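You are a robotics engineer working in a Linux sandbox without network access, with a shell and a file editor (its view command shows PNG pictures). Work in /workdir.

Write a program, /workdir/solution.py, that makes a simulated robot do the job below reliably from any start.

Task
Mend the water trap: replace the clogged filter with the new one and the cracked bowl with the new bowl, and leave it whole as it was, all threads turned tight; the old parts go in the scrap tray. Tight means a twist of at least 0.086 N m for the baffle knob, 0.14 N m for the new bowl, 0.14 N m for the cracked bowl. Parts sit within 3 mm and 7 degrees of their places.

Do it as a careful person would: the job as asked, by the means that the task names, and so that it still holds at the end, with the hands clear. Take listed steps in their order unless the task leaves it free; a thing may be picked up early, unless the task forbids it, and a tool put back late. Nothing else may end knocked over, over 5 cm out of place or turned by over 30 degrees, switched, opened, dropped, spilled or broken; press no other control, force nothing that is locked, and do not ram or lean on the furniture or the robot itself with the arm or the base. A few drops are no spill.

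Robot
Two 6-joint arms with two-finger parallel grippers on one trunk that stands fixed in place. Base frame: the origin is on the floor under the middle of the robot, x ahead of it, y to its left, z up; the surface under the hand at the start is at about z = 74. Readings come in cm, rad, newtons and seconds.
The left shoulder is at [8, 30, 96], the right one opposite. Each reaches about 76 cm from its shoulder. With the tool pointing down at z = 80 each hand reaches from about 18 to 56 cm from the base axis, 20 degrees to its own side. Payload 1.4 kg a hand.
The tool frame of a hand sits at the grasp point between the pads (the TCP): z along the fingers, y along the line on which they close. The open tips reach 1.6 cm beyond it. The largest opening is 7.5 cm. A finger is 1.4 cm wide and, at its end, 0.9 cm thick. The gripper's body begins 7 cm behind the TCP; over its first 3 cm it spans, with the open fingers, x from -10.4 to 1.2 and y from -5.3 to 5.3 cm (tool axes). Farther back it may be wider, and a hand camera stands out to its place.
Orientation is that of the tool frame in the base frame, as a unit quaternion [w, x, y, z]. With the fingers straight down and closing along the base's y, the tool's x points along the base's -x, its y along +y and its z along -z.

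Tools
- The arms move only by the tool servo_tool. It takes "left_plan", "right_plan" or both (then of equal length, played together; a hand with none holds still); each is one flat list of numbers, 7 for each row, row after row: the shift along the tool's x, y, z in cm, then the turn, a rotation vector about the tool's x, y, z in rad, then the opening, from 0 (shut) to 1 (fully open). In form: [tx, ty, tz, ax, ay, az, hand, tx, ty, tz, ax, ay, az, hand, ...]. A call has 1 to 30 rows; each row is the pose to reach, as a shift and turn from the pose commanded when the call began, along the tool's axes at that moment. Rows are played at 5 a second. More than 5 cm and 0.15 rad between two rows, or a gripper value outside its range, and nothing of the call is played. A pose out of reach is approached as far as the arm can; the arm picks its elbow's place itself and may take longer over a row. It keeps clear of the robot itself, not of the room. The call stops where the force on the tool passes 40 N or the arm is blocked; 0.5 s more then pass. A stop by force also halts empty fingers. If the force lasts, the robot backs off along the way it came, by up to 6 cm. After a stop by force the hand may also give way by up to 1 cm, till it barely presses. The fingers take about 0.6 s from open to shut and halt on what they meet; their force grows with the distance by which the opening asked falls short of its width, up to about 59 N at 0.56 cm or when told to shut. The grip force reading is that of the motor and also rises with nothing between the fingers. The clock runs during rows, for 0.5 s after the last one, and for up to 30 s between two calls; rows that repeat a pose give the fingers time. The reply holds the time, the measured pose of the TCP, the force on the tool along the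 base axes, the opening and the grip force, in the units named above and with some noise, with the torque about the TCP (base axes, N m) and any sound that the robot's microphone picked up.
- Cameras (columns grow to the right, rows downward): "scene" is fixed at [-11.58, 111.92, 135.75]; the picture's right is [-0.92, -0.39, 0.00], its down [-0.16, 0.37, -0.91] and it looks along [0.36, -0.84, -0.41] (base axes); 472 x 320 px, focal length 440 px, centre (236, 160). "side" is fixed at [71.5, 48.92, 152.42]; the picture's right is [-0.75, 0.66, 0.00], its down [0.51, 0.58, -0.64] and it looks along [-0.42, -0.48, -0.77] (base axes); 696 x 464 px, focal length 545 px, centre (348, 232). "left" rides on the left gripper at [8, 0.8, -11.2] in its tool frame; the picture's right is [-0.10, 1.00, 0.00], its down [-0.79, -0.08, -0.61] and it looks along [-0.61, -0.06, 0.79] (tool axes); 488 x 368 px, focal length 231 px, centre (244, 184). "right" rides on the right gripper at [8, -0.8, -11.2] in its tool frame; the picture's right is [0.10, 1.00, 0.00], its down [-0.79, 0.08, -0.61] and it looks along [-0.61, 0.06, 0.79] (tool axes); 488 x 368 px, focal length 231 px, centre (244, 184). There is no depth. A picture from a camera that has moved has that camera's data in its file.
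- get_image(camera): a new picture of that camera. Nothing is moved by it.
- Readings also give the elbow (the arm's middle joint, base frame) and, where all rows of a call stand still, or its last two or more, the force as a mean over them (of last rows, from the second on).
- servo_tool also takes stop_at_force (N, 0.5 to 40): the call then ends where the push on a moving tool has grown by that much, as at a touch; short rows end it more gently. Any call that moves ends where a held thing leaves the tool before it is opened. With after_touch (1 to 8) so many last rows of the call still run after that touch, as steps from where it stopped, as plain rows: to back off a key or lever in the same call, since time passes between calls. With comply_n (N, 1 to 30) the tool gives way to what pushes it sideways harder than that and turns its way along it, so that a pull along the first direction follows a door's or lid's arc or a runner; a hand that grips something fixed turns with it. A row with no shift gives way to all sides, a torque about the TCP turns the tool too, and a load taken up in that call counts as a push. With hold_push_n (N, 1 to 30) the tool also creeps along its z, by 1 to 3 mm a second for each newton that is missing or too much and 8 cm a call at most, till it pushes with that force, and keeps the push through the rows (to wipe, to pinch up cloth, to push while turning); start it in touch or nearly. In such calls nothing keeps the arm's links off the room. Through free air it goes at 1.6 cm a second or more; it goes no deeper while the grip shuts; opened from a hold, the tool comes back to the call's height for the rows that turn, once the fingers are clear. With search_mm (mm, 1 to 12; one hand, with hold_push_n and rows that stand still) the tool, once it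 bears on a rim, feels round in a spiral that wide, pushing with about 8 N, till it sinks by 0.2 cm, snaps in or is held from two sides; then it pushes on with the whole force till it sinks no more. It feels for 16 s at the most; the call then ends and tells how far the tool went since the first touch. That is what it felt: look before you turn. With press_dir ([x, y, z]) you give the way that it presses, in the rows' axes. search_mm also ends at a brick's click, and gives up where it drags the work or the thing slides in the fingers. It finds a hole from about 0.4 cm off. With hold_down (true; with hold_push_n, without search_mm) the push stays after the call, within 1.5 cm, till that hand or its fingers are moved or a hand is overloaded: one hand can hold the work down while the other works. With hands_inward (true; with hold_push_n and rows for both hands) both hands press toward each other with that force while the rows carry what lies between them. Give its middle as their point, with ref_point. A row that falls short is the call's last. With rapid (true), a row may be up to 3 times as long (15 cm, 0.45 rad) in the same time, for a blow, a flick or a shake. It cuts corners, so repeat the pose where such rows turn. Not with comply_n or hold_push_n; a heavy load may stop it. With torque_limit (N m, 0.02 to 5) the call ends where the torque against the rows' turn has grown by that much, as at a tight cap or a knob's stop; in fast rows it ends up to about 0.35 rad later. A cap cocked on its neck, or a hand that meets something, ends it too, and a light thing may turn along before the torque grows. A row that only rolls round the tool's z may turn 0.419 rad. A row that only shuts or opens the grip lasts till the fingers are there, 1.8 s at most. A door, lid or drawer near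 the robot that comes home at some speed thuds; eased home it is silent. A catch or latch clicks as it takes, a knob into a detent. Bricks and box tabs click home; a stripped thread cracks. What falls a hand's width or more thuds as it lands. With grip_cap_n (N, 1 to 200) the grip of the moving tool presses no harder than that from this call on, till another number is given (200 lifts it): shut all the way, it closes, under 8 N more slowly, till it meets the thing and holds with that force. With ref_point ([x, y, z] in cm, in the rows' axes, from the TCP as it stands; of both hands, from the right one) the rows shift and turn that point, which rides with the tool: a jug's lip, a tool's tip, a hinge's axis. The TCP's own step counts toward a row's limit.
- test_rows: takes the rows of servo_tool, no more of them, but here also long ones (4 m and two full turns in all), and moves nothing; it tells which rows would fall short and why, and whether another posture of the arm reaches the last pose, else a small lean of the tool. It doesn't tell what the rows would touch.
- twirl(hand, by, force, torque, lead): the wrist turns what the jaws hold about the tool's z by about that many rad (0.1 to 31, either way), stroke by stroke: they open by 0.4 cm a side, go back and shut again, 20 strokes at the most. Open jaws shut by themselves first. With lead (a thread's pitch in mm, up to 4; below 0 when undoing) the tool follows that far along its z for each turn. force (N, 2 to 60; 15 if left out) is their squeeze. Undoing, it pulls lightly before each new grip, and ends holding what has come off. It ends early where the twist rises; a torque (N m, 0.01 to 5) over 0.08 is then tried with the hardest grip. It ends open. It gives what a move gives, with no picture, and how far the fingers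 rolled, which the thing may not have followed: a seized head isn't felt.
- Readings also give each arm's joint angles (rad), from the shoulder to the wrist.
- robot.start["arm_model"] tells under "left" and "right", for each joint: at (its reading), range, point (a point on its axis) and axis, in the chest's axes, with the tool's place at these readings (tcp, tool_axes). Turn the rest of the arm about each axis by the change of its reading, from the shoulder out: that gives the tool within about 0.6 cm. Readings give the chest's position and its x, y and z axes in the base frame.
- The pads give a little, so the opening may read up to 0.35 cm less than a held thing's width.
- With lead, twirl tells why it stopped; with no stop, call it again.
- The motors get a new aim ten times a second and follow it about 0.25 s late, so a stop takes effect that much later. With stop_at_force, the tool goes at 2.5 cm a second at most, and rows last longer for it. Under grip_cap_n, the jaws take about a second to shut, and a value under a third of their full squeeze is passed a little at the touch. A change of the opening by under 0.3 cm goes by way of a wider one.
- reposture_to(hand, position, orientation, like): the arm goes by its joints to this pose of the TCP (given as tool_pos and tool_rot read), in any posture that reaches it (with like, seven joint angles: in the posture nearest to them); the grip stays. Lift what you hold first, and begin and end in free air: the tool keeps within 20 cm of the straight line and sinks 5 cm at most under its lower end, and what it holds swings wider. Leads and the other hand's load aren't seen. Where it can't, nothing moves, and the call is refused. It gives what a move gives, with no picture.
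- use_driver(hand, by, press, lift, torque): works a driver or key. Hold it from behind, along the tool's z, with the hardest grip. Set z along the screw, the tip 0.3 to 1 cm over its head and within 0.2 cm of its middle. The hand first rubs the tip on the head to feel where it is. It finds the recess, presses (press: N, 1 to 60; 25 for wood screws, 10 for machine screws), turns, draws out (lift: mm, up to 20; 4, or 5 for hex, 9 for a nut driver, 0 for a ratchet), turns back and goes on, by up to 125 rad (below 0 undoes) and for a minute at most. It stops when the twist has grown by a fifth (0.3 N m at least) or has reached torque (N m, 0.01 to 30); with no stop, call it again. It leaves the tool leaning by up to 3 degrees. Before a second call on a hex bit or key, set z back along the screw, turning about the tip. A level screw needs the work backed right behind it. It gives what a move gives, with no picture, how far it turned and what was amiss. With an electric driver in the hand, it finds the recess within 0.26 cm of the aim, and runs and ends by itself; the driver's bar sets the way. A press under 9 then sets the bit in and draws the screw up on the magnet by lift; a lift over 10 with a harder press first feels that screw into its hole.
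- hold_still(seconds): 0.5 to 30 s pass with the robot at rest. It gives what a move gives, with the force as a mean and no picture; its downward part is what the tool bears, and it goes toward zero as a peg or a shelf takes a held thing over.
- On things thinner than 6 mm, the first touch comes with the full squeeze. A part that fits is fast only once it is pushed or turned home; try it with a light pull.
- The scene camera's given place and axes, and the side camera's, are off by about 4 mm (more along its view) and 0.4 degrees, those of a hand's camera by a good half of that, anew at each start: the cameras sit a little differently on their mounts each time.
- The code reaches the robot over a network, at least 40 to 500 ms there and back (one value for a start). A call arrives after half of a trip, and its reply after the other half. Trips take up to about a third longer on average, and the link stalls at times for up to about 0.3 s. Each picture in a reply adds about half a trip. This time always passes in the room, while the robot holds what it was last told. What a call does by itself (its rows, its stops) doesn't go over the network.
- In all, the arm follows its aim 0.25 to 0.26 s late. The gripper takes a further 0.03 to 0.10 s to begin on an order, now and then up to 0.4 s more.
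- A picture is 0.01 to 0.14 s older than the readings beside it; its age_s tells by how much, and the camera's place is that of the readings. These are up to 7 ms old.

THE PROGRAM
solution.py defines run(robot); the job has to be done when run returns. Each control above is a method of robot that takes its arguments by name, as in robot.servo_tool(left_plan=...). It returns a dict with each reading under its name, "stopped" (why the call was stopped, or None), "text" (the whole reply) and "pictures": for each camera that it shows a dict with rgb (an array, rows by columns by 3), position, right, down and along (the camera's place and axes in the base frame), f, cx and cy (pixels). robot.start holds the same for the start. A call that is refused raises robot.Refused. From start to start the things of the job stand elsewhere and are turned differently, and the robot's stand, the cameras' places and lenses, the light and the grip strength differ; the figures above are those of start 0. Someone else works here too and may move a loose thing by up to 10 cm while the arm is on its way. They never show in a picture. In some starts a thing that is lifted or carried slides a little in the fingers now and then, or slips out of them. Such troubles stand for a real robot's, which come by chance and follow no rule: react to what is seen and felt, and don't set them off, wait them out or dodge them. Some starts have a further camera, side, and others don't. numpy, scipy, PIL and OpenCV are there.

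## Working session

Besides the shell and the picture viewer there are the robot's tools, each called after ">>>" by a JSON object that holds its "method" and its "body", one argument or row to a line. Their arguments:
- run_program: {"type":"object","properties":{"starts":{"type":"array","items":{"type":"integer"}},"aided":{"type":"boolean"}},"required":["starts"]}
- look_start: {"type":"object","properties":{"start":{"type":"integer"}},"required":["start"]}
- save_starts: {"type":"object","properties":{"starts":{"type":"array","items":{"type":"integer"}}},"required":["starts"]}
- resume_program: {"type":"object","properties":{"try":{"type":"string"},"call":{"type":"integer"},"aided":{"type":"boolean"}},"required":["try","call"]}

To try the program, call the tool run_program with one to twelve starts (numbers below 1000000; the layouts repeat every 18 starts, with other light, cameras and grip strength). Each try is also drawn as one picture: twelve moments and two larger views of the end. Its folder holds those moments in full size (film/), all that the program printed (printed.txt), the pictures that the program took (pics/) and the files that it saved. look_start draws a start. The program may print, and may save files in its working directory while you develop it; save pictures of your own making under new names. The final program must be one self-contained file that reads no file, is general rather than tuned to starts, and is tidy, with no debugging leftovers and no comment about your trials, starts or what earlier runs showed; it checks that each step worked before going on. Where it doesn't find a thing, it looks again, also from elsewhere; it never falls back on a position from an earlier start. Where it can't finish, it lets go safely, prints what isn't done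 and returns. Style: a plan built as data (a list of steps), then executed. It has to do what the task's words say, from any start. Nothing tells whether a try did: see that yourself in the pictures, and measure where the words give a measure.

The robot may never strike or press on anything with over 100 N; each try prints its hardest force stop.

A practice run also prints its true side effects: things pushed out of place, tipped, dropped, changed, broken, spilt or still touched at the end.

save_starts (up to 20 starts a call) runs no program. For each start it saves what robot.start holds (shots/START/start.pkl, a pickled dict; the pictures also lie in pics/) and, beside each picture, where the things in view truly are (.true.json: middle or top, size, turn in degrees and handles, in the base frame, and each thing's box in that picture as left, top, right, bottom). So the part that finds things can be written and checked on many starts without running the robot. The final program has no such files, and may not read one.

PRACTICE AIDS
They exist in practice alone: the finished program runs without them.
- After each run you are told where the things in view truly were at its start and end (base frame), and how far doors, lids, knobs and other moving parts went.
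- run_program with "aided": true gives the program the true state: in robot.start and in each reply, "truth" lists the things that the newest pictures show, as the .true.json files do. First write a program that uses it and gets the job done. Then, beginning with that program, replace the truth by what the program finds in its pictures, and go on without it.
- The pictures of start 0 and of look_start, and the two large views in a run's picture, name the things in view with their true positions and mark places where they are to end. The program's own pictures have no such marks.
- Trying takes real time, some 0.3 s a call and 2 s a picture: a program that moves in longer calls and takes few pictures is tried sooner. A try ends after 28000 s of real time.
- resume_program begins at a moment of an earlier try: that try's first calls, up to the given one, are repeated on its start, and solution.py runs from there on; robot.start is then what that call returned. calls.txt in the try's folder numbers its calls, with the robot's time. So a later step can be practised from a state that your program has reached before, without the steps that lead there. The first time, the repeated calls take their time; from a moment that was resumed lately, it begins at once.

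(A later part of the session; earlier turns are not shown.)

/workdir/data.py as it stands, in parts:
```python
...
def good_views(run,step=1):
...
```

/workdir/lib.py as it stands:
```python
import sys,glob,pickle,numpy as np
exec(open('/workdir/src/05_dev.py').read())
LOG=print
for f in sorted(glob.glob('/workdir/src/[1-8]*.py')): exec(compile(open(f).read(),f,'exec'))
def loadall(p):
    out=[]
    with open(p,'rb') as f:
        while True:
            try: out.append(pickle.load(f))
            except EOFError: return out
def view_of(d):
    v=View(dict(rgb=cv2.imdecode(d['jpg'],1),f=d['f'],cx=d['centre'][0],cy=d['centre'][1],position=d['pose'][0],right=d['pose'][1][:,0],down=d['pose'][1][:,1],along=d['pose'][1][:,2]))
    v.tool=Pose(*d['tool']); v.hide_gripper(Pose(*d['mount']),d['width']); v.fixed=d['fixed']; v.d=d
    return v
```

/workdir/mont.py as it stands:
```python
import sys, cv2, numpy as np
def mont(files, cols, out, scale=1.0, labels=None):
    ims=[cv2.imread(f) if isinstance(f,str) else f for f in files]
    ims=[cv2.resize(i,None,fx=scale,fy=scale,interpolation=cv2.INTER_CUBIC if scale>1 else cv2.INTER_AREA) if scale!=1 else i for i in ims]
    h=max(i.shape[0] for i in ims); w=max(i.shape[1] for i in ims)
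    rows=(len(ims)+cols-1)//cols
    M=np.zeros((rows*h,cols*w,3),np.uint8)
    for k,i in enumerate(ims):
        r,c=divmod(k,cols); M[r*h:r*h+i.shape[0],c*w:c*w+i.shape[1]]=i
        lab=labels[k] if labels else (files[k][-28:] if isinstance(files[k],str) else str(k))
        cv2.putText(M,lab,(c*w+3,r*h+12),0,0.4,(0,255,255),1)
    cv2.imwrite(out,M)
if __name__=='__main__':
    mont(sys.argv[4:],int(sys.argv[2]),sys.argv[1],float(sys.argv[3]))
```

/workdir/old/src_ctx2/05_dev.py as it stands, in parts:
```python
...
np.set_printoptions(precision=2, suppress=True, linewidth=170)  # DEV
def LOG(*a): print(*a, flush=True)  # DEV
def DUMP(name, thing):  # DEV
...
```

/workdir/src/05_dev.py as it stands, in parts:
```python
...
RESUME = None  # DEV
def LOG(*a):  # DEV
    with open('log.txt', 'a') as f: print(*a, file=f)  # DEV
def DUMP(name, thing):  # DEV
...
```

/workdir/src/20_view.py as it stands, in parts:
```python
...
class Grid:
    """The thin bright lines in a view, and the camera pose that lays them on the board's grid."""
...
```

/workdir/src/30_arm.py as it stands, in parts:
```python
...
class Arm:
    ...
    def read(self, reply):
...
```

>>> {"method": "run_program", "body": {
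  "starts": [6,24,0,2,5,9,10,11,22,32,33,35],
  "aided": true
}}

```text
start 6: the program ran to its end; ended at 69 s after 27 calls; force stops 0; side effects: none; picture: runs/026_start6/film.png
truly, at the start (base frame, cm): new filter middle [38.6, 3.2, 76.2], turned -84.0 degrees; new bowl middle [36.9, 26.2, 76.1], turned 1.0 degrees; cracked bowl middle [45.5, 1.5, 81.6], turned -90.0 degrees; scrap tray top [46.0, -13.0, 75.4], turned -90.0 degrees; scrap tray middle [46.0, -13.0, 76.2], turned -90.0 degrees; water trap head middle [45.0, 1.5, 78.7], turned -90.0 degrees; repair board middle [50.5, 0.0, 75.0], turned -90.0 degrees
truly, at the end (base frame, cm): new filter middle [38.6, 3.2, 76.2], turned -84.0 degrees; new bowl middle [36.9, 26.2, 76.1], turned 1.0 degrees; cracked bowl middle [45.5, 1.5, 81.6], turned -90.0 degrees; scrap tray top [46.0, -13.0, 75.4], turned -90.0 degrees; water trap head middle [45.0, 1.5, 78.7], turned -90.0 degrees; repair board middle [50.5, 0.0, 75.0], turned -90.0 degrees; scrap tray middle [46.0, -13.0, 76.2], turned -90.0 degrees
travel left [-21.  42.  23.] lift 1 short 0.00
travel right [-3. -2. 15.] lift 1 short 0.00
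fix right pw 0.80 n 622 surprise 1 [ 0.41  0.27 -0.24] [-0.47 -2.14  1.07]
travel right [-3. -8. 15.] lift 1 short 0.00
fix right pw 0.60 n 429 surprise 0 [-0.04  0.03 -0.  ] [ 0.03 -0.04  0.12]
travel right [-12.  -7.  18.] lift 1 short 0.00
fix right pw 0.63 n 209 surprise 20 [-0.04  0.43 -0.3 ] [-0.2  -0.64 -0.25]
anchor [7.92 0.   0.  ] [2732.   2786.03 3021.3 ]
travel right [ -7.92 -14.    16.  ] lift 1 short 0.00
fix right pw 0.88 n 618 surprise 11 [ 0.32 -0.06  0.17] [0.55 0.16 0.15]
travel right [ -8.92 -28.    17.  ] lift 1 short 0.00
fix right pw 0.47 n 159 surprise 2 [ 0.23 -0.06 -0.02] [ 0.07  0.17 -0.01]
travel right [-21.92 -27.    20.  ] lift 1 short 0.00
no fix right pw 0.59
anchor [0. 0. 0.] [2901.3  2978.09 3218.54]
travel right [-28.92 -42.    23.  ] lift 1 short 0.00
travel left [-10.92   2.    15.  ] lift 1 short 0.00
fix left pw 0.83 n 558 surprise 2 [ 0.33  1.54 -0.13] [ 0.26 -2.71  0.92]
travel left [-10.92   8.    15.  ] lift 1 short 0.00
fix left pw 0.72 n 908 surprise 2 [0.11 0.08 0.06] [-0.13  0.2  -0.04]
travel left [-19.92   7.    18.  ] lift 1 short 0.00
fix left pw 0.66 n 210 surprise 4 [ 0.03 -0.08  0.03] [0.44 0.11 0.2 ]
anchor [0.   1.99 0.  ] [2763.86 2910.79 3017.48]
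travel left [-7.92 12.02 16.  ] lift 1 short 0.00
fix left pw 0.80 n 976 surprise 5 [ 0.08 -0.03  0.03] [-0.45 -0.21 -0.15]
travel left [-8.92 26.02 17.  ] lift 1 short 0.00
fix left pw 0.46 n 325 surprise 2 [ 0.21 -0.   -0.06] [-0.18 -0.06 -0.02]
travel left [-21.92  25.02  20.  ] lift 1 short 0.00
fix left pw 0.56 n 208 surprise 2 [-0.06  0.1   0.06] [ 0.16 -0.14 -0.1 ]
anchor [0. 0. 0.] [2931.35 3027.33 3190.81]

start 24: the program ran to its end; ended at 70 s after 27 calls; force stops 0; side effects: none; picture: runs/026_start24/film.png
truly, at the start (base frame, cm): new filter middle [38.6, 3.2, 76.2], turned -84.0 degrees; new bowl middle [36.9, 26.2, 76.1], turned 1.0 degrees; cracked bowl middle [45.5, 1.5, 81.6], turned -90.0 degrees; scrap tray top [46.0, -13.0, 75.4], turned -90.0 degrees; scrap tray middle [46.0, -13.0, 76.2], turned -90.0 degrees; water trap head middle [45.0, 1.5, 78.7], turned -90.0 degrees; repair board middle [50.5, 0.0, 75.0], turned -90.0 degrees
truly, at the end (base frame, cm): new filter middle [38.6, 3.2, 76.2], turned -84.0 degrees; new bowl middle [36.9, 26.2, 76.1], turned 1.0 degrees; cracked bowl middle [45.5, 1.5, 81.6], turned -90.0 degrees; scrap tray top [46.0, -13.0, 75.4], turned -90.0 degrees; water trap head middle [45.0, 1.5, 78.7], turned -90.0 degrees; repair board middle [50.5, 0.0, 75.0], turned -90.0 degrees; scrap tray middle [46.0, -13.0, 76.2], turned -90.0 degrees
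travel left [-21.  42.  23.] lift 1 short 0.00
travel right [-3. -2. 15.] lift 1 short 0.00
no fix right pw 0.79
travel right [-3. -8. 15.] lift 1 short 0.00
fix right pw 0.62 n 349 surprise 0 [0.44 0.12 0.14] [-0.21 -1.7   1.1 ]
travel right [-12.  -7.  18.] lift 1 short 0.00
fix right pw 0.68 n 214 surprise 9 [-0.09  0.19 -0.17] [-0.32 -0.8  -0.31]
anchor [7.92 0.   0.  ] [2289.85 2329.98 2539.8 ]
travel right [ -7.92 -14.    16.  ] lift 1 short 0.00
fix right pw 0.92 n 650 surprise 2 [ 0.06  0.05 -0.1 ] [ 0.19 -0.12 -0.08]
travel right [ -8.92 -28.    17.  ] lift 1 short 0.00
no fix right pw 0.59
travel right [-21.92 -27.    20.  ] lift 1 short 0.00
no fix right pw 0.54
anchor [0. 0. 0.] [2628.38 2632.01 2882.05]
travel right [-28.92 -42.    23.  ] lift 1 short 0.00
travel left [-10.92   2.    15.  ] lift 1 short 0.00
fix left pw 0.77 n 451 surprise 1 [ 0.31  1.4  -0.31] [ 0.55 -2.61  0.86]
travel left [-10.92   8.    15.  ] lift 1 short 0.00
fix left pw 0.71 n 791 surprise 4 [-0.    0.21  0.06] [-0.3  -0.02 -0.2 ]
travel left [-19.92   7.    18.  ] lift 1 short 0.00
fix left pw 0.53 n 113 surprise 36 [-0.19  0.14 -0.54] [-0.5  -1.21 -0.05]
anchor [0.   1.99 0.  ] [2865.61 2885.45 3119.76]
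travel left [-7.92 12.02 16.  ] lift 1 short 0.00
fix left pw 0.76 n 731 surprise 27 [0.47 0.06 0.45] [-0.39  0.37 -0.02]
travel left [-8.92 26.02 17.  ] lift 1 short 0.00
fix left pw 0.52 n 224 surprise 9 [0.09 0.29 0.16] [ 0.31  0.48 -0.05]
travel left [-21.92  25.02  20.  ] lift 1 short 0.00
no fix left pw 0.44
anchor [0. 0. 0.] [2887.23 2961.07 3219.29]

start 0: the program ran to its end; ended at 70 s after 27 calls; force stops 0; side effects: none; picture: runs/026_start0/film.png
truly, at the start (base frame, cm): new filter middle [27.9, 35.4, 75.2], turned -115.0 degrees; new bowl middle [24.7, 21.6, 78.6], turned 123.0 degrees; cracked bowl middle [30.5, 11.5, 81.6], turned -90.0 degrees; scrap tray top [31.0, -3.0, 75.4], turned -90.0 degrees; scrap tray middle [31.0, -3.0, 76.2], turned -90.0 degrees; water trap head middle [30.0, 11.5, 78.7], turned -90.0 degrees; repair board middle [35.5, 10.0, 75.0], turned -90.0 degrees; trap leaflet middle [65.9, 9.9, 87.3], turned -91.0 degrees
truly, at the end (base frame, cm): new filter middle [27.9, 35.4, 75.2], turned -115.0 degrees; new bowl middle [24.7, 21.6, 78.6], turned 123.0 degrees; cracked bowl middle [30.5, 11.5, 81.6], turned -90.0 degrees; scrap tray top [31.0, -3.0, 75.4], turned -90.0 degrees; water trap head middle [30.0, 11.5, 78.7], turned -90.0 degrees; repair board middle [35.5, 10.0, 75.0], turned -90.0 degrees; scrap tray middle [31.0, -3.0, 76.2], turned -90.0 degrees; trap leaflet middle [65.9, 9.9, 87.3], turned -91.0 degrees
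travel left [-21.  42.  23.] lift 1 short 0.00
travel right [-3. -2. 15.] lift 1 short 0.00
fix right pw 0.82 n 564 surprise 1 [-0.41 -0.31 -0.21] [-1.83 -0.12  2.27]
travel right [-3. -8. 15.] lift 1 short 0.00
fix right pw 0.59 n 354 surprise 1 [-0.01  0.01 -0.03] [-0.08 -0.2  -0.06]
travel right [-12.  -7.  18.] lift 1 short 0.00
fix right pw 0.86 n 520 surprise 0 [-0.05  0.05  0.06] [-0.05 -0.08 -0.04]
anchor [-7.92  9.93  0.  ] [2541.16 2592.95 2722.6 ]
travel right [  7.92 -23.93  16.  ] lift 1 short 0.00
fix right pw 0.73 n 479 surprise 2 [0.05 0.06 0.  ] [ 0.38 -0.11  0.09]
travel right [  6.92 -37.92  17.  ] lift 1 short 0.00
fix right pw 0.56 n 95 surprise 1 [ 0.06  0.07 -0.19] [ 0.45 -0.01  0.03]
travel right [ -6.08 -36.92  20.  ] lift 1 short 0.00
fix right pw 0.61 n 225 surprise 2 [-0.13  0.04 -0.14] [ 0.11 -0.34 -0.08]
anchor [0. 0. 0.] [2613.18 2719.17 2822.15]
travel right [-13.08 -51.92  23.  ] lift 1 short 0.00
travel left [ 4.92 -7.93 15.  ] lift 1 short 0.00
fix left pw 0.81 n 935 surprise 0 [-0.41  0.37 -0.15] [-0.33  1.81 -0.41]
travel left [ 4.92 -1.93 15.  ] lift 1 short 0.00
fix left pw 0.67 n 996 surprise 0 [-0.06  0.01 -0.02] [ 0.1   0.11 -0.09]
travel left [-4.08 -2.93 18.  ] lift 1 short 0.00
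fix left pw 0.75 n 566 surprise 1 [-0.06  0.    0.02] [ 0.13 -0.    0.01]
anchor [0. 0. 0.] [2837.72 2841.73 3164.71]
travel left [ 7.92  4.07 16.  ] lift 1 short 0.00
fix left pw 0.74 n 1384 surprise 1 [ 0.03 -0.04  0.15] [-0.26 -0.05  0.  ]
travel left [ 6.92 18.07 17.  ] lift 1 short 0.00
fix left pw 0.81 n 813 surprise 1 [-0.    0.01  0.06] [-0.21 -0.06 -0.03]
travel left [-6.08 17.07 20.  ] lift 1 short 0.00
fix left pw 0.83 n 872 surprise 1 [-0.06  0.01  0.06] [ 0.04 -0.18  0.04]
anchor [0. 0. 0.] [3027.63 3069.54 3384.42]

start 2: the program ran to its end; ended at 71 s after 27 calls; force stops 0; side effects: none; picture: runs/026_start2/film.png
truly, at the start (base frame, cm): new filter middle [22.1, -6.9, 76.2], turned -167.0 degrees; new bowl middle [37.3, -4.5, 78.6], turned 55.0 degrees; cracked bowl middle [30.5, -3.5, 81.6], turned -90.0 degrees; scrap tray top [31.0, -18.0, 75.4], turned -90.0 degrees; water trap head middle [30.0, -3.5, 78.7], turned -90.0 degrees; repair board middle [35.5, -5.0, 75.0], turned -90.0 degrees; scrap tray middle [31.0, -18.0, 76.2], turned -90.0 degrees; trap leaflet middle [66.3, -5.6, 87.3], turned -91.0 degrees
truly, at the end (base frame, cm): new filter middle [22.1, -6.9, 76.2], turned -167.0 degrees; new bowl middle [37.3, -4.5, 78.6], turned 55.0 degrees; cracked bowl middle [30.5, -3.5, 81.6], turned -90.0 degrees; scrap tray top [31.0, -18.0, 75.4], turned -90.0 degrees; scrap tray middle [31.0, -18.0, 76.2], turned -90.0 degrees; water trap head middle [30.0, -3.5, 78.7], turned -90.0 degrees; repair board middle [35.5, -5.0, 75.0], turned -90.0 degrees
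travel left [-21.  42.  23.] lift 1 short 0.00
travel right [-3. -2. 15.] lift 1 short 0.00
fix right pw 0.72 n 1015 surprise 1 [-0.58  1.33 -0.22] [ 0.54 -1.98 -0.95]
travel right [-3. -8. 15.] lift 1 short 0.00
fix right pw 0.70 n 1146 surprise 1 [0.09 0.1  0.05] [ 0.03 -0.01  0.02]
travel right [-12.  -7.  18.] lift 1 short 0.00
fix right pw 0.75 n 660 surprise 2 [-0.18  0.12  0.01] [ 0.04 -0.16 -0.06]
anchor [-7.92 -3.97  0.  ] [2919.92 2975.42 3293.2 ]
travel right [  7.92 -10.03  16.  ] lift 1 short 0.00
fix right pw 0.75 n 807 surprise 2 [0.14 0.06 0.01] [ 0.25 -0.08  0.08]
travel right [  6.92 -24.03  17.  ] lift 1 short 0.00
fix right pw 0.64 n 287 surprise 1 [ 0.05 -0.03  0.02] [ 0.15 -0.03  0.04]
travel right [ -6.08 -23.03  20.  ] lift 1 short 0.00
fix right pw 0.79 n 511 surprise 1 [-0.07 -0.03 -0.05] [ 0.04 -0.02 -0.06]
anchor [0. 0. 0.] [3109.62 3170.11 3490.54]
travel right [-13.08 -38.03  23.  ] lift 1 short 0.00
travel left [ 4.92  5.97 15.  ] lift 1 short 0.00
fix left pw 0.77 n 956 surprise 0 [-0.43 -0.92 -0.07] [ 0.44 -0.5   0.32]
travel left [ 4.92 11.97 15.  ] lift 1 short 0.00
fix left pw 0.81 n 1128 surprise 0 [ 0.02 -0.    0.01] [ 0.07  0.04 -0.08]
travel left [-4.08 10.97 18.  ] lift 1 short 0.00
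fix left pw 0.92 n 662 surprise 1 [-0.1  -0.07  0.09] [ 0.04 -0.15  0.02]
anchor [ 0.   -1.99  0.  ] [2492.61 2527.4  2739.37]
travel left [ 7.92 19.95 16.  ] lift 1 short 0.00
fix left pw 0.65 n 711 surprise 0 [ 0.04 -0.03  0.01] [-0.08 -0.02 -0.11]
travel left [ 6.92 33.95 17.  ] lift 1 short 0.00
fix left pw 0.76 n 389 surprise 1 [ 0.07  0.05 -0.07] [-0.28 -0.01 -0.01]
travel left [-6.08 32.95 20.  ] lift 1 short 0.00
fix left pw 0.95 n 475 surprise 1 [-0.07  0.02 -0.1 ] [-0.19 -0.03 -0.01]
anchor [0. 0. 0.] [2575.33 2645.83 2827.32]

start 5: the program ran to its end; ended at 66 s after 27 calls; force stops 0; side effects: none; picture: runs/026_start5/film.png
truly, at the start (base frame, cm): new filter middle [40.0, 33.7, 75.2], turned 122.0 degrees; new bowl middle [36.4, 21.1, 78.6], turned -33.0 degrees; cracked bowl middle [40.5, 11.5, 81.6], turned -90.0 degrees; scrap tray top [41.0, -3.0, 75.4], turned -90.0 degrees; scrap tray middle [41.0, -3.0, 76.2], turned -90.0 degrees; water trap head middle [40.0, 11.5, 78.7], turned -90.0 degrees; repair board middle [45.5, 10.0, 75.0], turned -90.0 degrees
truly, at the end (base frame, cm): new filter middle [40.0, 33.7, 75.2], turned 122.0 degrees; new bowl middle [36.4, 21.1, 78.6], turned -33.0 degrees; cracked bowl middle [40.5, 11.5, 81.6], turned -90.0 degrees; scrap tray top [41.0, -3.0, 75.4], turned -90.0 degrees; water trap head middle [40.0, 11.5, 78.7], turned -90.0 degrees; repair board middle [45.5, 10.0, 75.0], turned -90.0 degrees; scrap tray middle [41.0, -3.0, 76.2], turned -90.0 degrees
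travel left [-21.  42.  23.] lift 1 short 0.00
travel right [-3. -2. 15.] lift 1 short 0.00
fix right pw 0.84 n 716 surprise 1 [-0.4  -1.04 -0.37] [-1.7   2.7   0.36]
travel right [-3. -8. 15.] lift 1 short 0.00
fix right pw 0.47 n 175 surprise 202 [1.02 0.26 0.64] [-1.39  3.31  0.49]
no fix right pw 0.47
travel right [-12.  -7.  18.] lift 1 short 0.00
fix right pw 0.80 n 359 surprise 4 [-0.12 -0.04  0.09] [-0.26  0.4  -0.02]
anchor [1.98 9.93 0.  ] [2336.53 2367.88 2529.63]
travel right [ -1.98 -23.93  16.  ] lift 1 short 0.00
fix right pw 0.83 n 354 surprise 7 [0.14 0.08 0.02] [ 0.8  -0.31  0.14]
travel right [ -2.98 -37.92  17.  ] lift 1 short 0.00
fix right pw 0.55 n 60 surprise 55 [ 1.5  -0.57  1.26] [-1.    3.19  0.25]
travel right [-15.98 -36.92  20.  ] lift 1 short 0.00
no fix right pw 0.56
anchor [0. 0. 0.] [2654.4  2714.23 2841.67]
travel right [-22.98 -51.92  23.  ] lift 1 short 0.00
travel left [-4.98 -7.93 15.  ] lift 1 short 0.00
fix left pw 0.83 n 1048 surprise 4 [-0.36 -0.81  0.09] [1.06 3.79 4.28]
travel left [-4.98 -1.93 15.  ] lift 1 short 0.00
fix left pw 0.82 n 1121 surprise 2 [-0.04 -0.06 -0.12] [-0.23  0.15 -0.19]
travel left [-13.98  -2.93  18.  ] lift 1 short 0.00
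fix left pw 0.79 n 202 surprise 25 [ 0.14 -0.36  0.22] [0.87 0.94 0.29]
anchor [ 0.   -1.99  0.  ] [2182.16 2205.24 2432.98]
travel left [-1.98  6.06 16.  ] lift 1 short 0.00
fix left pw 0.81 n 1345 surprise 10 [ 0.05 -0.2   0.11] [-0.88 -0.21 -0.11]
travel left [-2.98 20.06 17.  ] lift 1 short 0.00
fix left pw 0.73 n 761 surprise 8 [ 0.27 -0.15 -0.1 ] [-0.56 -0.21  0.06]
travel left [-15.98  19.06  20.  ] lift 1 short 0.00
fix left pw 0.64 n 456 surprise 9 [ 0.01  0.08 -0.18] [-0.1  -0.57  0.02]
anchor [0. 0. 0.] [2534.81 2550.59 2826.05]

start 9: the program ran to its end; ended at 80 s after 27 calls; force stops 0; side effects: none; picture: runs/026_start9/film.png
truly, at the start (base frame, cm): new filter middle [40.9, 6.5, 76.2], turned 25.0 degrees; new bowl middle [38.8, -4.4, 78.6], turned 83.0 degrees; cracked bowl middle [30.5, -3.5, 81.6], turned -90.0 degrees; scrap tray top [31.0, -18.0, 75.4], turned -90.0 degrees; scrap tray middle [31.0, -18.0, 76.2], turned -90.0 degrees; water trap head middle [30.1, -3.5, 78.7], turned -90.0 degrees; repair board middle [35.5, -5.0, 75.0], turned -90.0 degrees; trap leaflet middle [65.5, -5.1, 87.3], turned -90.0 degrees
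truly, at the end (base frame, cm): new filter middle [40.9, 6.5, 76.2], turned 25.0 degrees; new bowl middle [38.8, -4.4, 78.6], turned 83.0 degrees; cracked bowl middle [30.5, -3.5, 81.6], turned -90.0 degrees; scrap tray top [31.0, -18.0, 75.4], turned -90.0 degrees; scrap tray middle [31.0, -18.0, 76.2], turned -90.0 degrees; water trap head middle [30.1, -3.5, 78.7], turned -90.0 degrees; repair board middle [35.5, -5.0, 75.0], turned -90.0 degrees
travel left [-21.  42.  23.] lift 1 short 0.00
travel right [-3. -2. 15.] lift 1 short 0.00
fix right pw 0.71 n 1061 surprise 1 [ 1.34  1.11 -0.2 ] [ 2.42 -0.61  0.94]
travel right [-3. -8. 15.] lift 1 short 0.00
fix right pw 0.75 n 1214 surprise 1 [0.01 0.16 0.06] [0.1  0.16 0.08]
travel right [-12.  -7.  18.] lift 1 short 0.00
fix right pw 0.79 n 864 surprise 1 [-0.12  0.13  0.02] [-0.02 -0.06 -0.03]
anchor [-5.94 -3.97  0.  ] [2947.83 2950.74 3262.94]
travel right [  5.94 -10.03  16.  ] lift 1 short 0.00
fix right pw 0.70 n 741 surprise 2 [0.17 0.11 0.14] [ 0.4  -0.25  0.04]
travel right [  4.94 -24.03  17.  ] lift 1 short 0.00
fix right pw 0.66 n 396 surprise 2 [ 0.07  0.02 -0.04] [ 0.44 -0.04  0.06]
travel right [ -8.06 -23.03  20.  ] lift 1 short 0.00
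fix right pw 0.88 n 527 surprise 1 [-0.03 -0.02 -0.06] [ 0.12 -0.06  0.  ]
anchor [0. 0. 0.] [3042.34 3120.56 3414.81]
travel right [-15.06 -38.03  23.  ] lift 1 short 0.00
travel left [ 2.94  5.97 15.  ] lift 1 short 0.00
fix left pw 0.80 n 730 surprise 2 [-0.05 -0.32 -0.04] [ 3.41  0.3  -0.73]
travel left [ 2.94 11.97 15.  ] lift 1 short 0.00
fix left pw 0.79 n 1046 surprise 1 [-0.13  0.08 -0.06] [ 0.07  0.09 -0.05]
travel left [-6.06 10.97 18.  ] lift 1 short 0.00
fix left pw 0.94 n 632 surprise 0 [0.04 0.05 0.04] [-0.   -0.12  0.03]
anchor [-1.98 -1.99  0.  ] [2454.98 2566.55 2717.73]
travel left [ 7.92 19.95 16.  ] lift 1 short 0.00
fix left pw 0.63 n 659 surprise 1 [ 0.   -0.09  0.02] [-0.18  0.14 -0.07]
travel left [ 6.92 33.95 17.  ] lift 1 short 0.00
fix left pw 0.74 n 284 surprise 2 [ 0.02 -0.01 -0.14] [-0.43  0.15  0.02]
travel left [-6.08 32.95 20.  ] lift 1 short 0.00
fix left pw 0.92 n 527 surprise 2 [-0.08 -0.03  0.15] [ 0.02 -0.14  0.09]
anchor [0. 0. 0.] [2590.25 2609.94 2829.62]

start 10: the program ran to its end; ended at 72 s after 26 calls; force stops 0; side effects: none; picture: runs/026_start10/film.png
truly, at the start (base frame, cm): new filter middle [52.6, 8.3, 76.2], turned -35.0 degrees; new bowl middle [56.5, 0.7, 78.6], turned -156.0 degrees; cracked bowl middle [45.5, -8.5, 81.6], turned -90.0 degrees; scrap tray top [46.0, -23.0, 75.4], turned -90.0 degrees; scrap tray middle [46.0, -23.0, 76.2], turned -90.0 degrees; water trap head middle [45.0, -8.5, 78.7], turned -90.0 degrees; repair board middle [50.5, -10.0, 75.0], turned -90.0 degrees
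truly, at the end (base frame, cm): new filter middle [52.6, 8.3, 76.2], turned -35.0 degrees; new bowl middle [56.5, 0.7, 78.6], turned -156.0 degrees; cracked bowl middle [45.5, -8.5, 81.6], turned -90.0 degrees; scrap tray top [46.0, -23.0, 75.4], turned -90.0 degrees; scrap tray middle [46.0, -23.0, 76.2], turned -90.0 degrees; water trap head middle [45.0, -8.5, 78.7], turned -90.0 degrees
travel left [-21.  42.  23.] lift 1 short 0.00
travel right [-3. -2. 15.] lift 1 short 0.00
fix right pw 0.84 n 627 surprise 1 [ 0.31  0.12 -0.21] [1.75 0.05 1.5 ]
travel right [-3. -8. 15.] lift 1 short 0.00
fix right pw 0.74 n 776 surprise 5 [0.08 0.1  0.11] [0.02 0.53 0.13]
travel right [-12.  -7.  18.] lift 1 short 0.00
fix right pw 0.69 n 173 surprise 65 [0.25 0.49 0.59] [-1.05  1.77 -0.36]
fix right pw 0.68 n 173 surprise 65 [0.25 0.49 0.59] [-1.05  1.77 -0.36]
no fix right pw 0.68
anchor [ 7.92 -9.93  0.  ] [2300.12 2443.68 2508.85]
travel right [-7.92 -4.07 16.  ] lift 1 short 0.00
fix right pw 0.80 n 992 surprise 2 [-0.17  0.07  0.11] [ 0.2  -0.27 -0.03]
travel right [ -8.92 -18.07  17.  ] lift 1 short 0.00
fix right pw 0.56 n 212 surprise 1 [ 0.03 -0.    0.02] [ 0.21 -0.3  -0.04]
travel right [-21.92 -17.07  20.  ] lift 1 short 0.00
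fix right pw 0.54 n 278 surprise 1 [ 0.01 -0.11  0.04] [0.02 0.07 0.12]
anchor [0. 0. 0.] [2691.73 2891.14 3041.31]
travel right [-28.92 -32.08  23.  ] lift 1 short 0.00
travel left [-10.92  11.93  15.  ] lift 1 short 0.00
fix left pw 0.89 n 657 surprise 1 [ 0.36 -0.04 -0.1 ] [ 1.13 -1.57  3.07]
travel left [-10.92  17.93  15.  ] lift 1 short 0.00
fix left pw 0.57 n 214 surprise 69 [-0.06 -0.26  0.82] [ 2.42  0.23 -0.43]
fix left pw 0.59 n 213 surprise 69 [-0.06 -0.26  0.82] [ 2.42  0.23 -0.43]
no fix left pw 0.59
travel left [-19.92  16.93  18.  ] lift 1 short 0.00
fix left pw 0.65 n 193 surprise 3 [ 0.23  0.28 -0.05] [-0.23  0.12 -0.18]
anchor [0. 0. 0.] [1941.55 1979.96 2022.22]
travel left [-7.92 23.93 16.  ] lift 1 short 0.00
fix left pw 0.87 n 625 surprise 2 [-0.12 -0.04  0.11] [-0.13 -0.19  0.  ]
travel left [-8.92 37.92 17.  ] lift 1 short 0.00
fix left pw 0.58 n 121 surprise 2 [ 0.03  0.1  -0.1 ] [-0.45  0.27 -0.01]
travel left [-21.92  36.92  20.  ] lift 1 short 0.00
fix left pw 0.53 n 250 surprise 3 [-0.06  0.08 -0.01] [-0.35 -0.13  0.02]
anchor [0. 0. 0.] [2195.19 2201.56 2312.56]

start 11: the program ran to its end; ended at 67 s after 27 calls; force stops 0; side effects: none; picture: runs/026_start11/film.png
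truly, at the start (base frame, cm): new filter middle [41.1, 9.8, 76.2], turned -179.0 degrees; new bowl middle [30.2, 24.4, 78.6], turned -152.0 degrees; cracked bowl middle [30.5, 6.5, 81.6], turned -90.0 degrees; scrap tray top [31.0, -8.0, 75.4], turned -90.0 degrees; scrap tray middle [31.0, -8.0, 76.2], turned -90.0 degrees; water trap head middle [30.0, 6.5, 78.7], turned -90.0 degrees; repair board middle [35.5, 5.0, 75.0], turned -90.0 degrees; trap leaflet middle [63.8, 4.3, 87.3], turned -88.0 degrees
truly, at the end (base frame, cm): new filter middle [41.1, 9.8, 76.2], turned -179.0 degrees; new bowl middle [30.2, 24.4, 78.6], turned -152.0 degrees; cracked bowl middle [30.5, 6.5, 81.6], turned -90.0 degrees; scrap tray top [31.0, -8.0, 75.4], turned -90.0 degrees; water trap head middle [30.0, 6.5, 78.7], turned -90.0 degrees; repair board middle [35.5, 5.0, 75.0], turned -90.0 degrees; scrap tray middle [31.0, -8.0, 76.2], turned -90.0 degrees; trap leaflet middle [63.8, 4.3, 87.3], turned -88.0 degrees
travel left [-21.  42.  23.] lift 1 short 0.00
travel right [-3. -2. 15.] lift 1 short 0.00
fix right pw 0.76 n 1185 surprise 1 [-0.48 -0.96 -0.17] [ 1.56  0.01 -0.08]
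travel right [-3. -8. 15.] lift 1 short 0.00
fix right pw 0.69 n 920 surprise 0 [-0.02  0.05  0.01] [ 0.11 -0.06 -0.02]
travel right [-12.  -7.  18.] lift 1 short 0.00
fix right pw 0.81 n 895 surprise 1 [-0.    0.07  0.09] [-0.11  0.04 -0.06]
anchor [-7.92  3.97  0.  ] [2819.4  2906.09 3097.17]
travel right [  7.92 -17.97  16.  ] lift 1 short 0.00
fix right pw 0.63 n 685 surprise 2 [0.04 0.03 0.1 ] [ 0.36 -0.16  0.05]
travel right [  6.92 -31.97  17.  ] lift 1 short 0.00
fix right pw 0.66 n 368 surprise 1 [0.05 0.01 0.06] [ 0.25 -0.12  0.  ]
travel right [ -6.08 -30.97  20.  ] lift 1 short 0.00
fix right pw 0.95 n 419 surprise 1 [-0.07 -0.04  0.03] [ 0.01 -0.2  -0.06]
anchor [0. 0. 0.] [3025.16 3098.56 3294.86]
travel right [-13.08 -45.97  23.  ] lift 1 short 0.00
travel left [ 4.92 -1.97 15.  ] lift 1 short 0.00
fix left pw 0.75 n 1217 surprise 2 [-0.09 -0.1   0.05] [1.2  3.03 2.5 ]
travel left [ 4.92  4.03 15.  ] lift 1 short 0.00
fix left pw 0.74 n 1233 surprise 1 [-0.04  0.06 -0.08] [ 0.04  0.29 -0.05]
travel left [-4.08  3.03 18.  ] lift 1 short 0.00
fix left pw 0.77 n 905 surprise 0 [-0.01  0.1   0.02] [ 0.03  0.05 -0.03]
anchor [0. 0. 0.] [2803.62 2884.46 3112.38]
travel left [ 7.92 10.03 16.  ] lift 1 short 0.00
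fix left pw 0.66 n 1208 surprise 1 [-0.05 -0.08  0.12] [-0.18 -0.06 -0.01]
travel left [ 6.92 24.03 17.  ] lift 1 short 0.00
fix left pw 0.76 n 828 surprise 1 [-0.03  0.01 -0.01] [-0.34 -0.08 -0.  ]
travel left [-6.08 23.03 20.  ] lift 1 short 0.00
fix left pw 0.84 n 963 surprise 2 [-0.15 -0.01  0.03] [-0.11 -0.09  0.11]
anchor [0. 0. 0.] [2954.74 3106.18 3293.08]

start 22: the program ran to its end; ended at 76 s after 27 calls; force stops 0; side effects: none; picture: runs/026_start22/film.png
truly, at the start (base frame, cm): new filter middle [42.9, -3.0, 76.2], turned -83.0 degrees; new bowl middle [45.6, 28.6, 77.6], turned 124.0 degrees; cracked bowl middle [40.5, 6.5, 81.6], turned -90.0 degrees; scrap tray top [52.2, 10.7, 75.4], turned 172.0 degrees; water trap head middle [40.0, 6.5, 78.7], turned -90.0 degrees; repair board middle [45.5, 5.0, 75.0], turned -90.0 degrees; scrap tray middle [52.2, 10.7, 76.2], turned 172.0 degrees
truly, at the end (base frame, cm): new filter middle [42.9, -3.0, 76.2], turned -83.0 degrees; new bowl middle [45.6, 28.6, 77.6], turned 124.0 degrees; cracked bowl middle [40.5, 6.5, 81.6], turned -90.0 degrees; scrap tray top [52.2, 10.7, 75.4], turned 172.0 degrees; water trap head middle [40.0, 6.5, 78.7], turned -90.0 degrees; repair board middle [45.5, 5.0, 75.0], turned -90.0 degrees; scrap tray middle [52.2, 10.7, 76.2], turned 172.0 degrees
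travel left [-21.  42.  23.] lift 1 short 0.00
travel right [-3. -2. 15.] lift 1 short 0.00
fix right pw 0.74 n 1089 surprise 1 [-0.6   1.02 -0.14] [ 0.56 -0.32 -1.73]
travel right [-3. -8. 15.] lift 1 short 0.00
fix right pw 0.67 n 769 surprise 2 [-0.06  0.   -0.06] [ 0.38 -0.31 -0.  ]
travel right [-12.  -7.  18.] lift 1 short 0.00
fix right pw 0.81 n 547 surprise 5 [-0.03  0.08  0.22] [-0.3   0.03 -0.22]
anchor [1.98 5.96 0.  ] [2743.42 2792.26 3053.19]
travel right [ -1.98 -19.95  16.  ] lift 1 short 0.00
fix right pw 0.78 n 668 surprise 2 [0.17 0.08 0.02] [ 0.27 -0.18  0.06]
travel right [ -2.98 -33.95  17.  ] lift 1 short 0.00
fix right pw 0.70 n 286 surprise 3 [ 0.1   0.09 -0.12] [0.4  0.2  0.05]
travel right [-15.98 -32.95  20.  ] lift 1 short 0.00
fix right pw 0.61 n 337 surprise 6 [-0.08 -0.05 -0.34] [ 0.5  -0.21  0.06]
anchor [0. 0. 0.] [2890.38 2935.19 3202.91]
travel right [-22.98 -47.95  23.  ] lift 1 short 0.00
travel left [-4.98 -3.96 15.  ] lift 1 short 0.00
fix left pw 0.74 n 1221 surprise 2 [-0.3   0.   -0.05] [2.   2.78 1.82]
travel left [-4.98  2.04 15.  ] lift 1 short 0.00
fix left pw 0.79 n 1013 surprise 1 [-0.01  0.   -0.12] [ 0.02  0.15 -0.16]
travel left [-13.98   1.04  18.  ] lift 1 short 0.00
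fix left pw 0.73 n 452 surprise 6 [0.05 0.15 0.04] [-0.37  0.38 -0.04]
anchor [ 0.   -1.99  0.  ] [2375.79 2417.64 2618.76]
travel left [-1.98 10.03 16.  ] lift 1 short 0.00
fix left pw 0.79 n 1023 surprise 4 [-0.19 -0.08  0.14] [-0.06 -0.11  0.02]
travel left [-2.98 24.03 17.  ] lift 1 short 0.00
fix left pw 0.72 n 480 surprise 3 [-0.13 -0.05 -0.03] [-0.5  -0.02  0.05]
travel left [-15.98  23.03  20.  ] lift 1 short 0.00
fix left pw 0.65 n 443 surprise 3 [-0.12 -0.08  0.06] [-0.23 -0.16  0.11]
anchor [0. 0. 0.] [2794.55 2817.13 3124.92]

start 32: the program ran to its end; ended at 77 s after 26 calls; force stops 0; side effects: none; picture: runs/026_start32/film.png
truly, at the start (base frame, cm): new filter middle [21.6, 27.6, 75.2], turned -87.0 degrees; new bowl middle [28.7, 23.0, 78.6], turned 38.0 degrees; cracked bowl middle [30.5, 6.5, 81.6], turned -90.0 degrees; scrap tray top [31.0, -8.0, 75.4], turned -90.0 degrees; water trap head middle [30.0, 6.5, 78.7], turned -90.0 degrees; scrap tray middle [31.0, -8.0, 76.2], turned -90.0 degrees; repair board middle [35.5, 5.0, 75.0], turned -90.0 degrees; trap leaflet middle [66.8, 4.8, 87.3], turned -86.0 degrees
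truly, at the end (base frame, cm): new filter middle [21.6, 27.6, 75.2], turned -87.0 degrees; new bowl middle [28.7, 23.0, 78.6], turned 38.0 degrees; cracked bowl middle [30.5, 6.5, 81.6], turned -90.0 degrees; scrap tray top [31.0, -8.0, 75.4], turned -90.0 degrees; water trap head middle [30.0, 6.5, 78.7], turned -90.0 degrees; repair board middle [35.5, 5.0, 75.0], turned -90.0 degrees; scrap tray middle [31.0, -8.0, 76.2], turned -90.0 degrees
travel left [-21.  42.  23.] lift 1 short 0.00
travel right [-3. -2. 15.] lift 1 short 0.00
fix right pw 0.73 n 1082 surprise 5 [ 1.1  -0.18 -0.08] [ 4.01 -2.46 -4.92]
travel right [-3. -8. 15.] lift 1 short 0.00
fix right pw 0.66 n 632 surprise 5 [0.24 0.13 0.07] [ 0.05 -0.29 -0.11]
travel right [-12.  -7.  18.] lift 1 short 0.00
fix right pw 0.84 n 850 surprise 2 [ 0.03 -0.02  0.11] [-0.23 -0.17 -0.03]
anchor [-5.94  3.97  0.  ] [2708.83 2877.17 3085.13]
travel right [  5.94 -17.97  16.  ] lift 1 short 0.00
fix right pw 0.74 n 607 surprise 4 [ 0.16  0.04 -0.02] [ 0.45 -0.19  0.06]
travel right [  4.94 -31.97  17.  ] lift 1 short 0.00
fix right pw 0.65 n 97 surprise 1 [-0.01  0.09 -0.02] [-0.01  0.05  0.  ]
travel right [ -8.06 -30.97  20.  ] lift 1 short 0.00
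fix right pw 0.88 n 257 surprise 1 [-0.04 -0.04 -0.03] [-0.11 -0.23 -0.09]
anchor [0. 0. 0.] [2956.4  3008.26 3276.54]
travel right [-15.06 -45.97  23.  ] lift 1 short 0.00
travel left [ 2.94 -1.97 15.  ] lift 1 short 0.00
fix left pw 0.78 n 1008 surprise 2 [ 1.75 -0.55 -0.07] [-0.31  1.46 -1.35]
travel left [ 2.94  4.03 15.  ] lift 1 short 0.00
fix left pw 0.78 n 1212 surprise 1 [-0.1   0.04 -0.05] [ 0.15  0.15 -0.07]
travel left [-6.06  3.03 18.  ] lift 1 short 0.00
fix left pw 0.79 n 768 surprise 5 [-0.18 -0.15  0.05] [ 0.32 -0.26 -0.01]
anchor [0. 0. 0.] [2906.54 2948.7  3247.52]
travel left [ 5.94 10.03 16.  ] lift 1 short 0.00
fix left pw 0.76 n 1295 surprise 4 [ 0.18 -0.09  0.14] [-0.5  -0.04 -0.06]
travel left [ 4.94 24.03 17.  ] lift 1 short 0.00
fix left pw 0.75 n 751 surprise 1 [0.08 0.   0.04] [-0.11 -0.09 -0.01]
travel left [-8.06 23.03 20.  ] lift 1 short 0.00
fix left pw 0.84 n 778 surprise 1 [-0.04 -0.    0.04] [-0.07 -0.12 -0.01]
anchor [0. 0. 0.] [2970.44 3053.98 3338.93]

start 33: the program ran to its end; ended at 71 s after 27 calls; force stops 0; side effects: none; picture: runs/026_start33/film.png
truly, at the start (base frame, cm): new filter middle [39.9, -7.2, 76.2], turned 138.0 degrees; new bowl middle [34.8, 9.7, 78.6], turned 51.0 degrees; cracked bowl middle [30.5, -8.5, 81.6], turned -90.0 degrees; scrap tray top [31.0, -23.0, 75.4], turned -90.0 degrees; water trap head middle [30.0, -8.5, 78.7], turned -90.0 degrees; scrap tray middle [31.0, -23.0, 76.2], turned -90.0 degrees; repair board middle [35.5, -10.0, 75.0], turned -90.0 degrees; trap leaflet middle [68.9, -10.4, 87.3], turned -94.0 degrees
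truly, at the end (base frame, cm): new filter middle [39.9, -7.2, 76.2], turned 138.0 degrees; new bowl middle [34.8, 9.7, 78.6], turned 51.0 degrees; cracked bowl middle [30.5, -8.5, 81.6], turned -90.0 degrees; scrap tray top [31.0, -23.0, 75.4], turned -90.0 degrees; scrap tray middle [31.0, -23.0, 76.2], turned -90.0 degrees; water trap head middle [30.0, -8.5, 78.7], turned -90.0 degrees; repair board middle [35.5, -10.0, 75.0], turned -90.0 degrees
travel left [-21.  42.  23.] lift 1 short 0.00
travel right [-3. -2. 15.] lift 1 short 0.00
fix right pw 0.70 n 1179 surprise 2 [-0.21 -0.04 -0.23] [-1.64 -0.73 -3.51]
travel right [-3. -8. 15.] lift 1 short 0.00
fix right pw 0.70 n 1301 surprise 0 [ 0.06  0.01 -0.01] [0.08 0.11 0.05]
travel right [-12.  -7.  18.] lift 1 short 0.00
fix right pw 0.79 n 933 surprise 1 [-0.02 -0.07  0.  ] [-0.08 -0.14 -0.01]
anchor [-7.92 -9.93  0.  ] [2934.73 2993.6  3245.56]
travel right [ 7.92 -4.07 16.  ] lift 1 short 0.00
fix right pw 0.69 n 1080 surprise 2 [0.12 0.12 0.11] [ 0.33 -0.1   0.09]
travel right [  6.92 -18.07  17.  ] lift 1 short 0.00
fix right pw 0.76 n 809 surprise 2 [ 0.04 -0.01 -0.03] [0.45 0.05 0.03]
travel right [ -6.08 -17.07  20.  ] lift 1 short 0.00
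fix right pw 0.89 n 962 surprise 2 [-0.11 -0.04  0.01] [-0.01 -0.21  0.01]
anchor [0. 0. 0.] [3146.08 3190.77 3449.59]
travel right [-13.08 -32.08  23.  ] lift 1 short 0.00
travel left [ 4.92 11.93 15.  ] lift 1 short 0.00
fix left pw 0.82 n 1002 surprise 3 [-0.24  0.79  0.  ] [ 0.96  1.43 -5.07]
travel left [ 4.92 17.93 15.  ] lift 1 short 0.00
fix left pw 0.74 n 1026 surprise 1 [-0.11  0.   -0.05] [ 0.05  0.02 -0.11]
travel left [-4.08 16.93 18.  ] lift 1 short 0.00
fix left pw 0.85 n 972 surprise 2 [-0.12 -0.16  0.05] [ 0.29 -0.07 -0.07]
anchor [0. 0. 0.] [2423.84 2477.19 2613.36]
travel left [ 7.92 23.93 16.  ] lift 1 short 0.00
fix left pw 0.63 n 594 surprise 1 [ 0.03 -0.1   0.05] [-0.29  0.02 -0.03]
travel left [ 6.92 37.92 17.  ] lift 1 short 0.00
fix left pw 0.68 n 432 surprise 3 [-0.    0.08 -0.03] [-0.5  -0.03 -0.01]
travel left [-6.08 36.92 20.  ] lift 1 short 0.00
fix left pw 0.74 n 502 surprise 3 [-0.14 -0.02 -0.15] [-0.18 -0.28  0.14]
anchor [0. 0. 0.] [2405.26 2566.25 2630.79]

start 35: the program ran to its end; ended at 73 s after 26 calls; force stops 0; side effects: none; picture: runs/026_start35/film.png
truly, at the start (base frame, cm): new filter middle [53.2, 1.2, 76.2], turned 135.0 degrees; new bowl middle [39.2, 14.2, 78.6], turned -131.0 degrees; cracked bowl middle [40.5, -3.5, 81.6], turned -90.0 degrees; scrap tray top [41.0, -18.0, 75.4], turned -90.0 degrees; water trap head middle [40.0, -3.5, 78.7], turned -90.0 degrees; scrap tray middle [41.0, -18.0, 76.2], turned -90.0 degrees; repair board middle [45.5, -5.0, 75.0], turned -90.0 degrees
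truly, at the end (base frame, cm): new filter middle [53.2, 1.2, 76.2], turned 135.0 degrees; new bowl middle [39.2, 14.2, 78.6], turned -131.0 degrees; cracked bowl middle [40.5, -3.5, 81.6], turned -90.0 degrees; scrap tray top [41.0, -18.0, 75.4], turned -90.0 degrees; water trap head middle [40.0, -3.5, 78.7], turned -90.0 degrees; scrap tray middle [41.0, -18.0, 76.2], turned -90.0 degrees; repair board middle [45.5, -5.0, 75.0], turned -90.0 degrees
travel left [-21.  42.  23.] lift 1 short 0.00
travel right [-3. -2. 15.] lift 1 short 0.00
fix right pw 0.75 n 773 surprise 1 [-0.23  0.53 -0.13] [-1.27  1.37  0.33]
travel right [-3. -8. 15.] lift 1 short 0.00
fix right pw 0.73 n 796 surprise 1 [-0.05  0.03 -0.07] [-0.01  0.1   0.15]
travel right [-12.  -7.  18.] lift 1 short 0.00
fix right pw 0.76 n 313 surprise 4 [-0.16  0.14  0.22] [-0.14 -0.03 -0.12]
anchor [ 1.98 -3.97  0.  ] [2919.4  2975.98 3235.78]
travel right [ -1.98 -10.03  16.  ] lift 1 short 0.00
fix right pw 0.92 n 763 surprise 3 [0.05 0.14 0.01] [ 0.43 -0.12  0.01]
travel right [ -2.98 -24.03  17.  ] lift 1 short 0.00
fix right pw 0.69 n 295 surprise 2 [ 0.03  0.08 -0.08] [ 0.31 -0.25 -0.04]
travel right [-15.98 -23.03  20.  ] lift 1 short 0.00
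fix right pw 0.58 n 379 surprise 1 [-0.   -0.04 -0.1 ] [ 0.12 -0.09  0.09]
anchor [0. 0. 0.] [3104.51 3182.29 3435.72]
travel right [-22.98 -38.03  23.  ] lift 1 short 0.00
travel left [-4.98  5.97 15.  ] lift 1 short 0.00
fix left pw 0.79 n 862 surprise 1 [-0.74  0.67 -0.13] [-0.69 -1.84 -0.59]
travel left [-4.98 11.97 15.  ] lift 1 short 0.00
fix left pw 0.72 n 862 surprise 1 [ 0.01 -0.03 -0.  ] [ 0.05 -0.21 -0.07]
travel left [-13.98  10.97  18.  ] lift 1 short 0.00
fix left pw 0.78 n 256 surprise 1 [-0.04 -0.11  0.11] [ 0.06 -0.1   0.09]
anchor [0. 0. 0.] [2299.9  2359.06 2574.43]
travel left [-1.98 17.97 16.  ] lift 1 short 0.00
fix left pw 0.83 n 861 surprise 3 [ 0.05 -0.01  0.1 ] [-0.33 -0.3  -0.06]
travel left [-2.98 31.97 17.  ] lift 1 short 0.00
fix left pw 0.66 n 242 surprise 1 [ 0.08  0.05 -0.13] [-0.19  0.01 -0.04]
travel left [-15.98  30.97  20.  ] lift 1 short 0.00
fix left pw 0.68 n 308 surprise 2 [-0.04  0.11 -0.06] [-0.14 -0.09 -0.04]
anchor [0. 0. 0.] [2546.84 2574.9  2819.8 ]
```

```bash
cd /workdir; python3 - <<'E'
s=open('src/05_dev.py').read()
s=s.replace("def LOG(*a): print(*a, flush=True)  # DEV","def LOG(*a):  # DEV\n    with open('log.txt', 'a') as f: print(*a, file=f)  # DEV")
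open('src/05_dev.py','w').write(s)
s=open('lib.py').read()
s=s.replace("for f in sorted(glob","LOG=print\nfor f in sorted(glob")
open('lib.py','w').write(s)
E
cat > t20.py <<'E'
from data import *
from mont import mont
ims=[];lab=[]
for run,k in (('026_start5',1),('026_start5',4),('026_start10',2),('026_start10',7),('026_start24',8),('026_start24',0)):
    v=good_views(run)[k]; g=Grid(v); im=v.rgb.astype(np.uint8)[...,::-1].copy()
    for u in g.uv: im[int(u[1]),int(u[0])]=(0,0,255)
    ims.append(im); lab.append('%s %d'%(run,k))
mont(ims,3,'view/a.png',1.0,lab)
E
python3 t20.py
```

```text
(no output)
```

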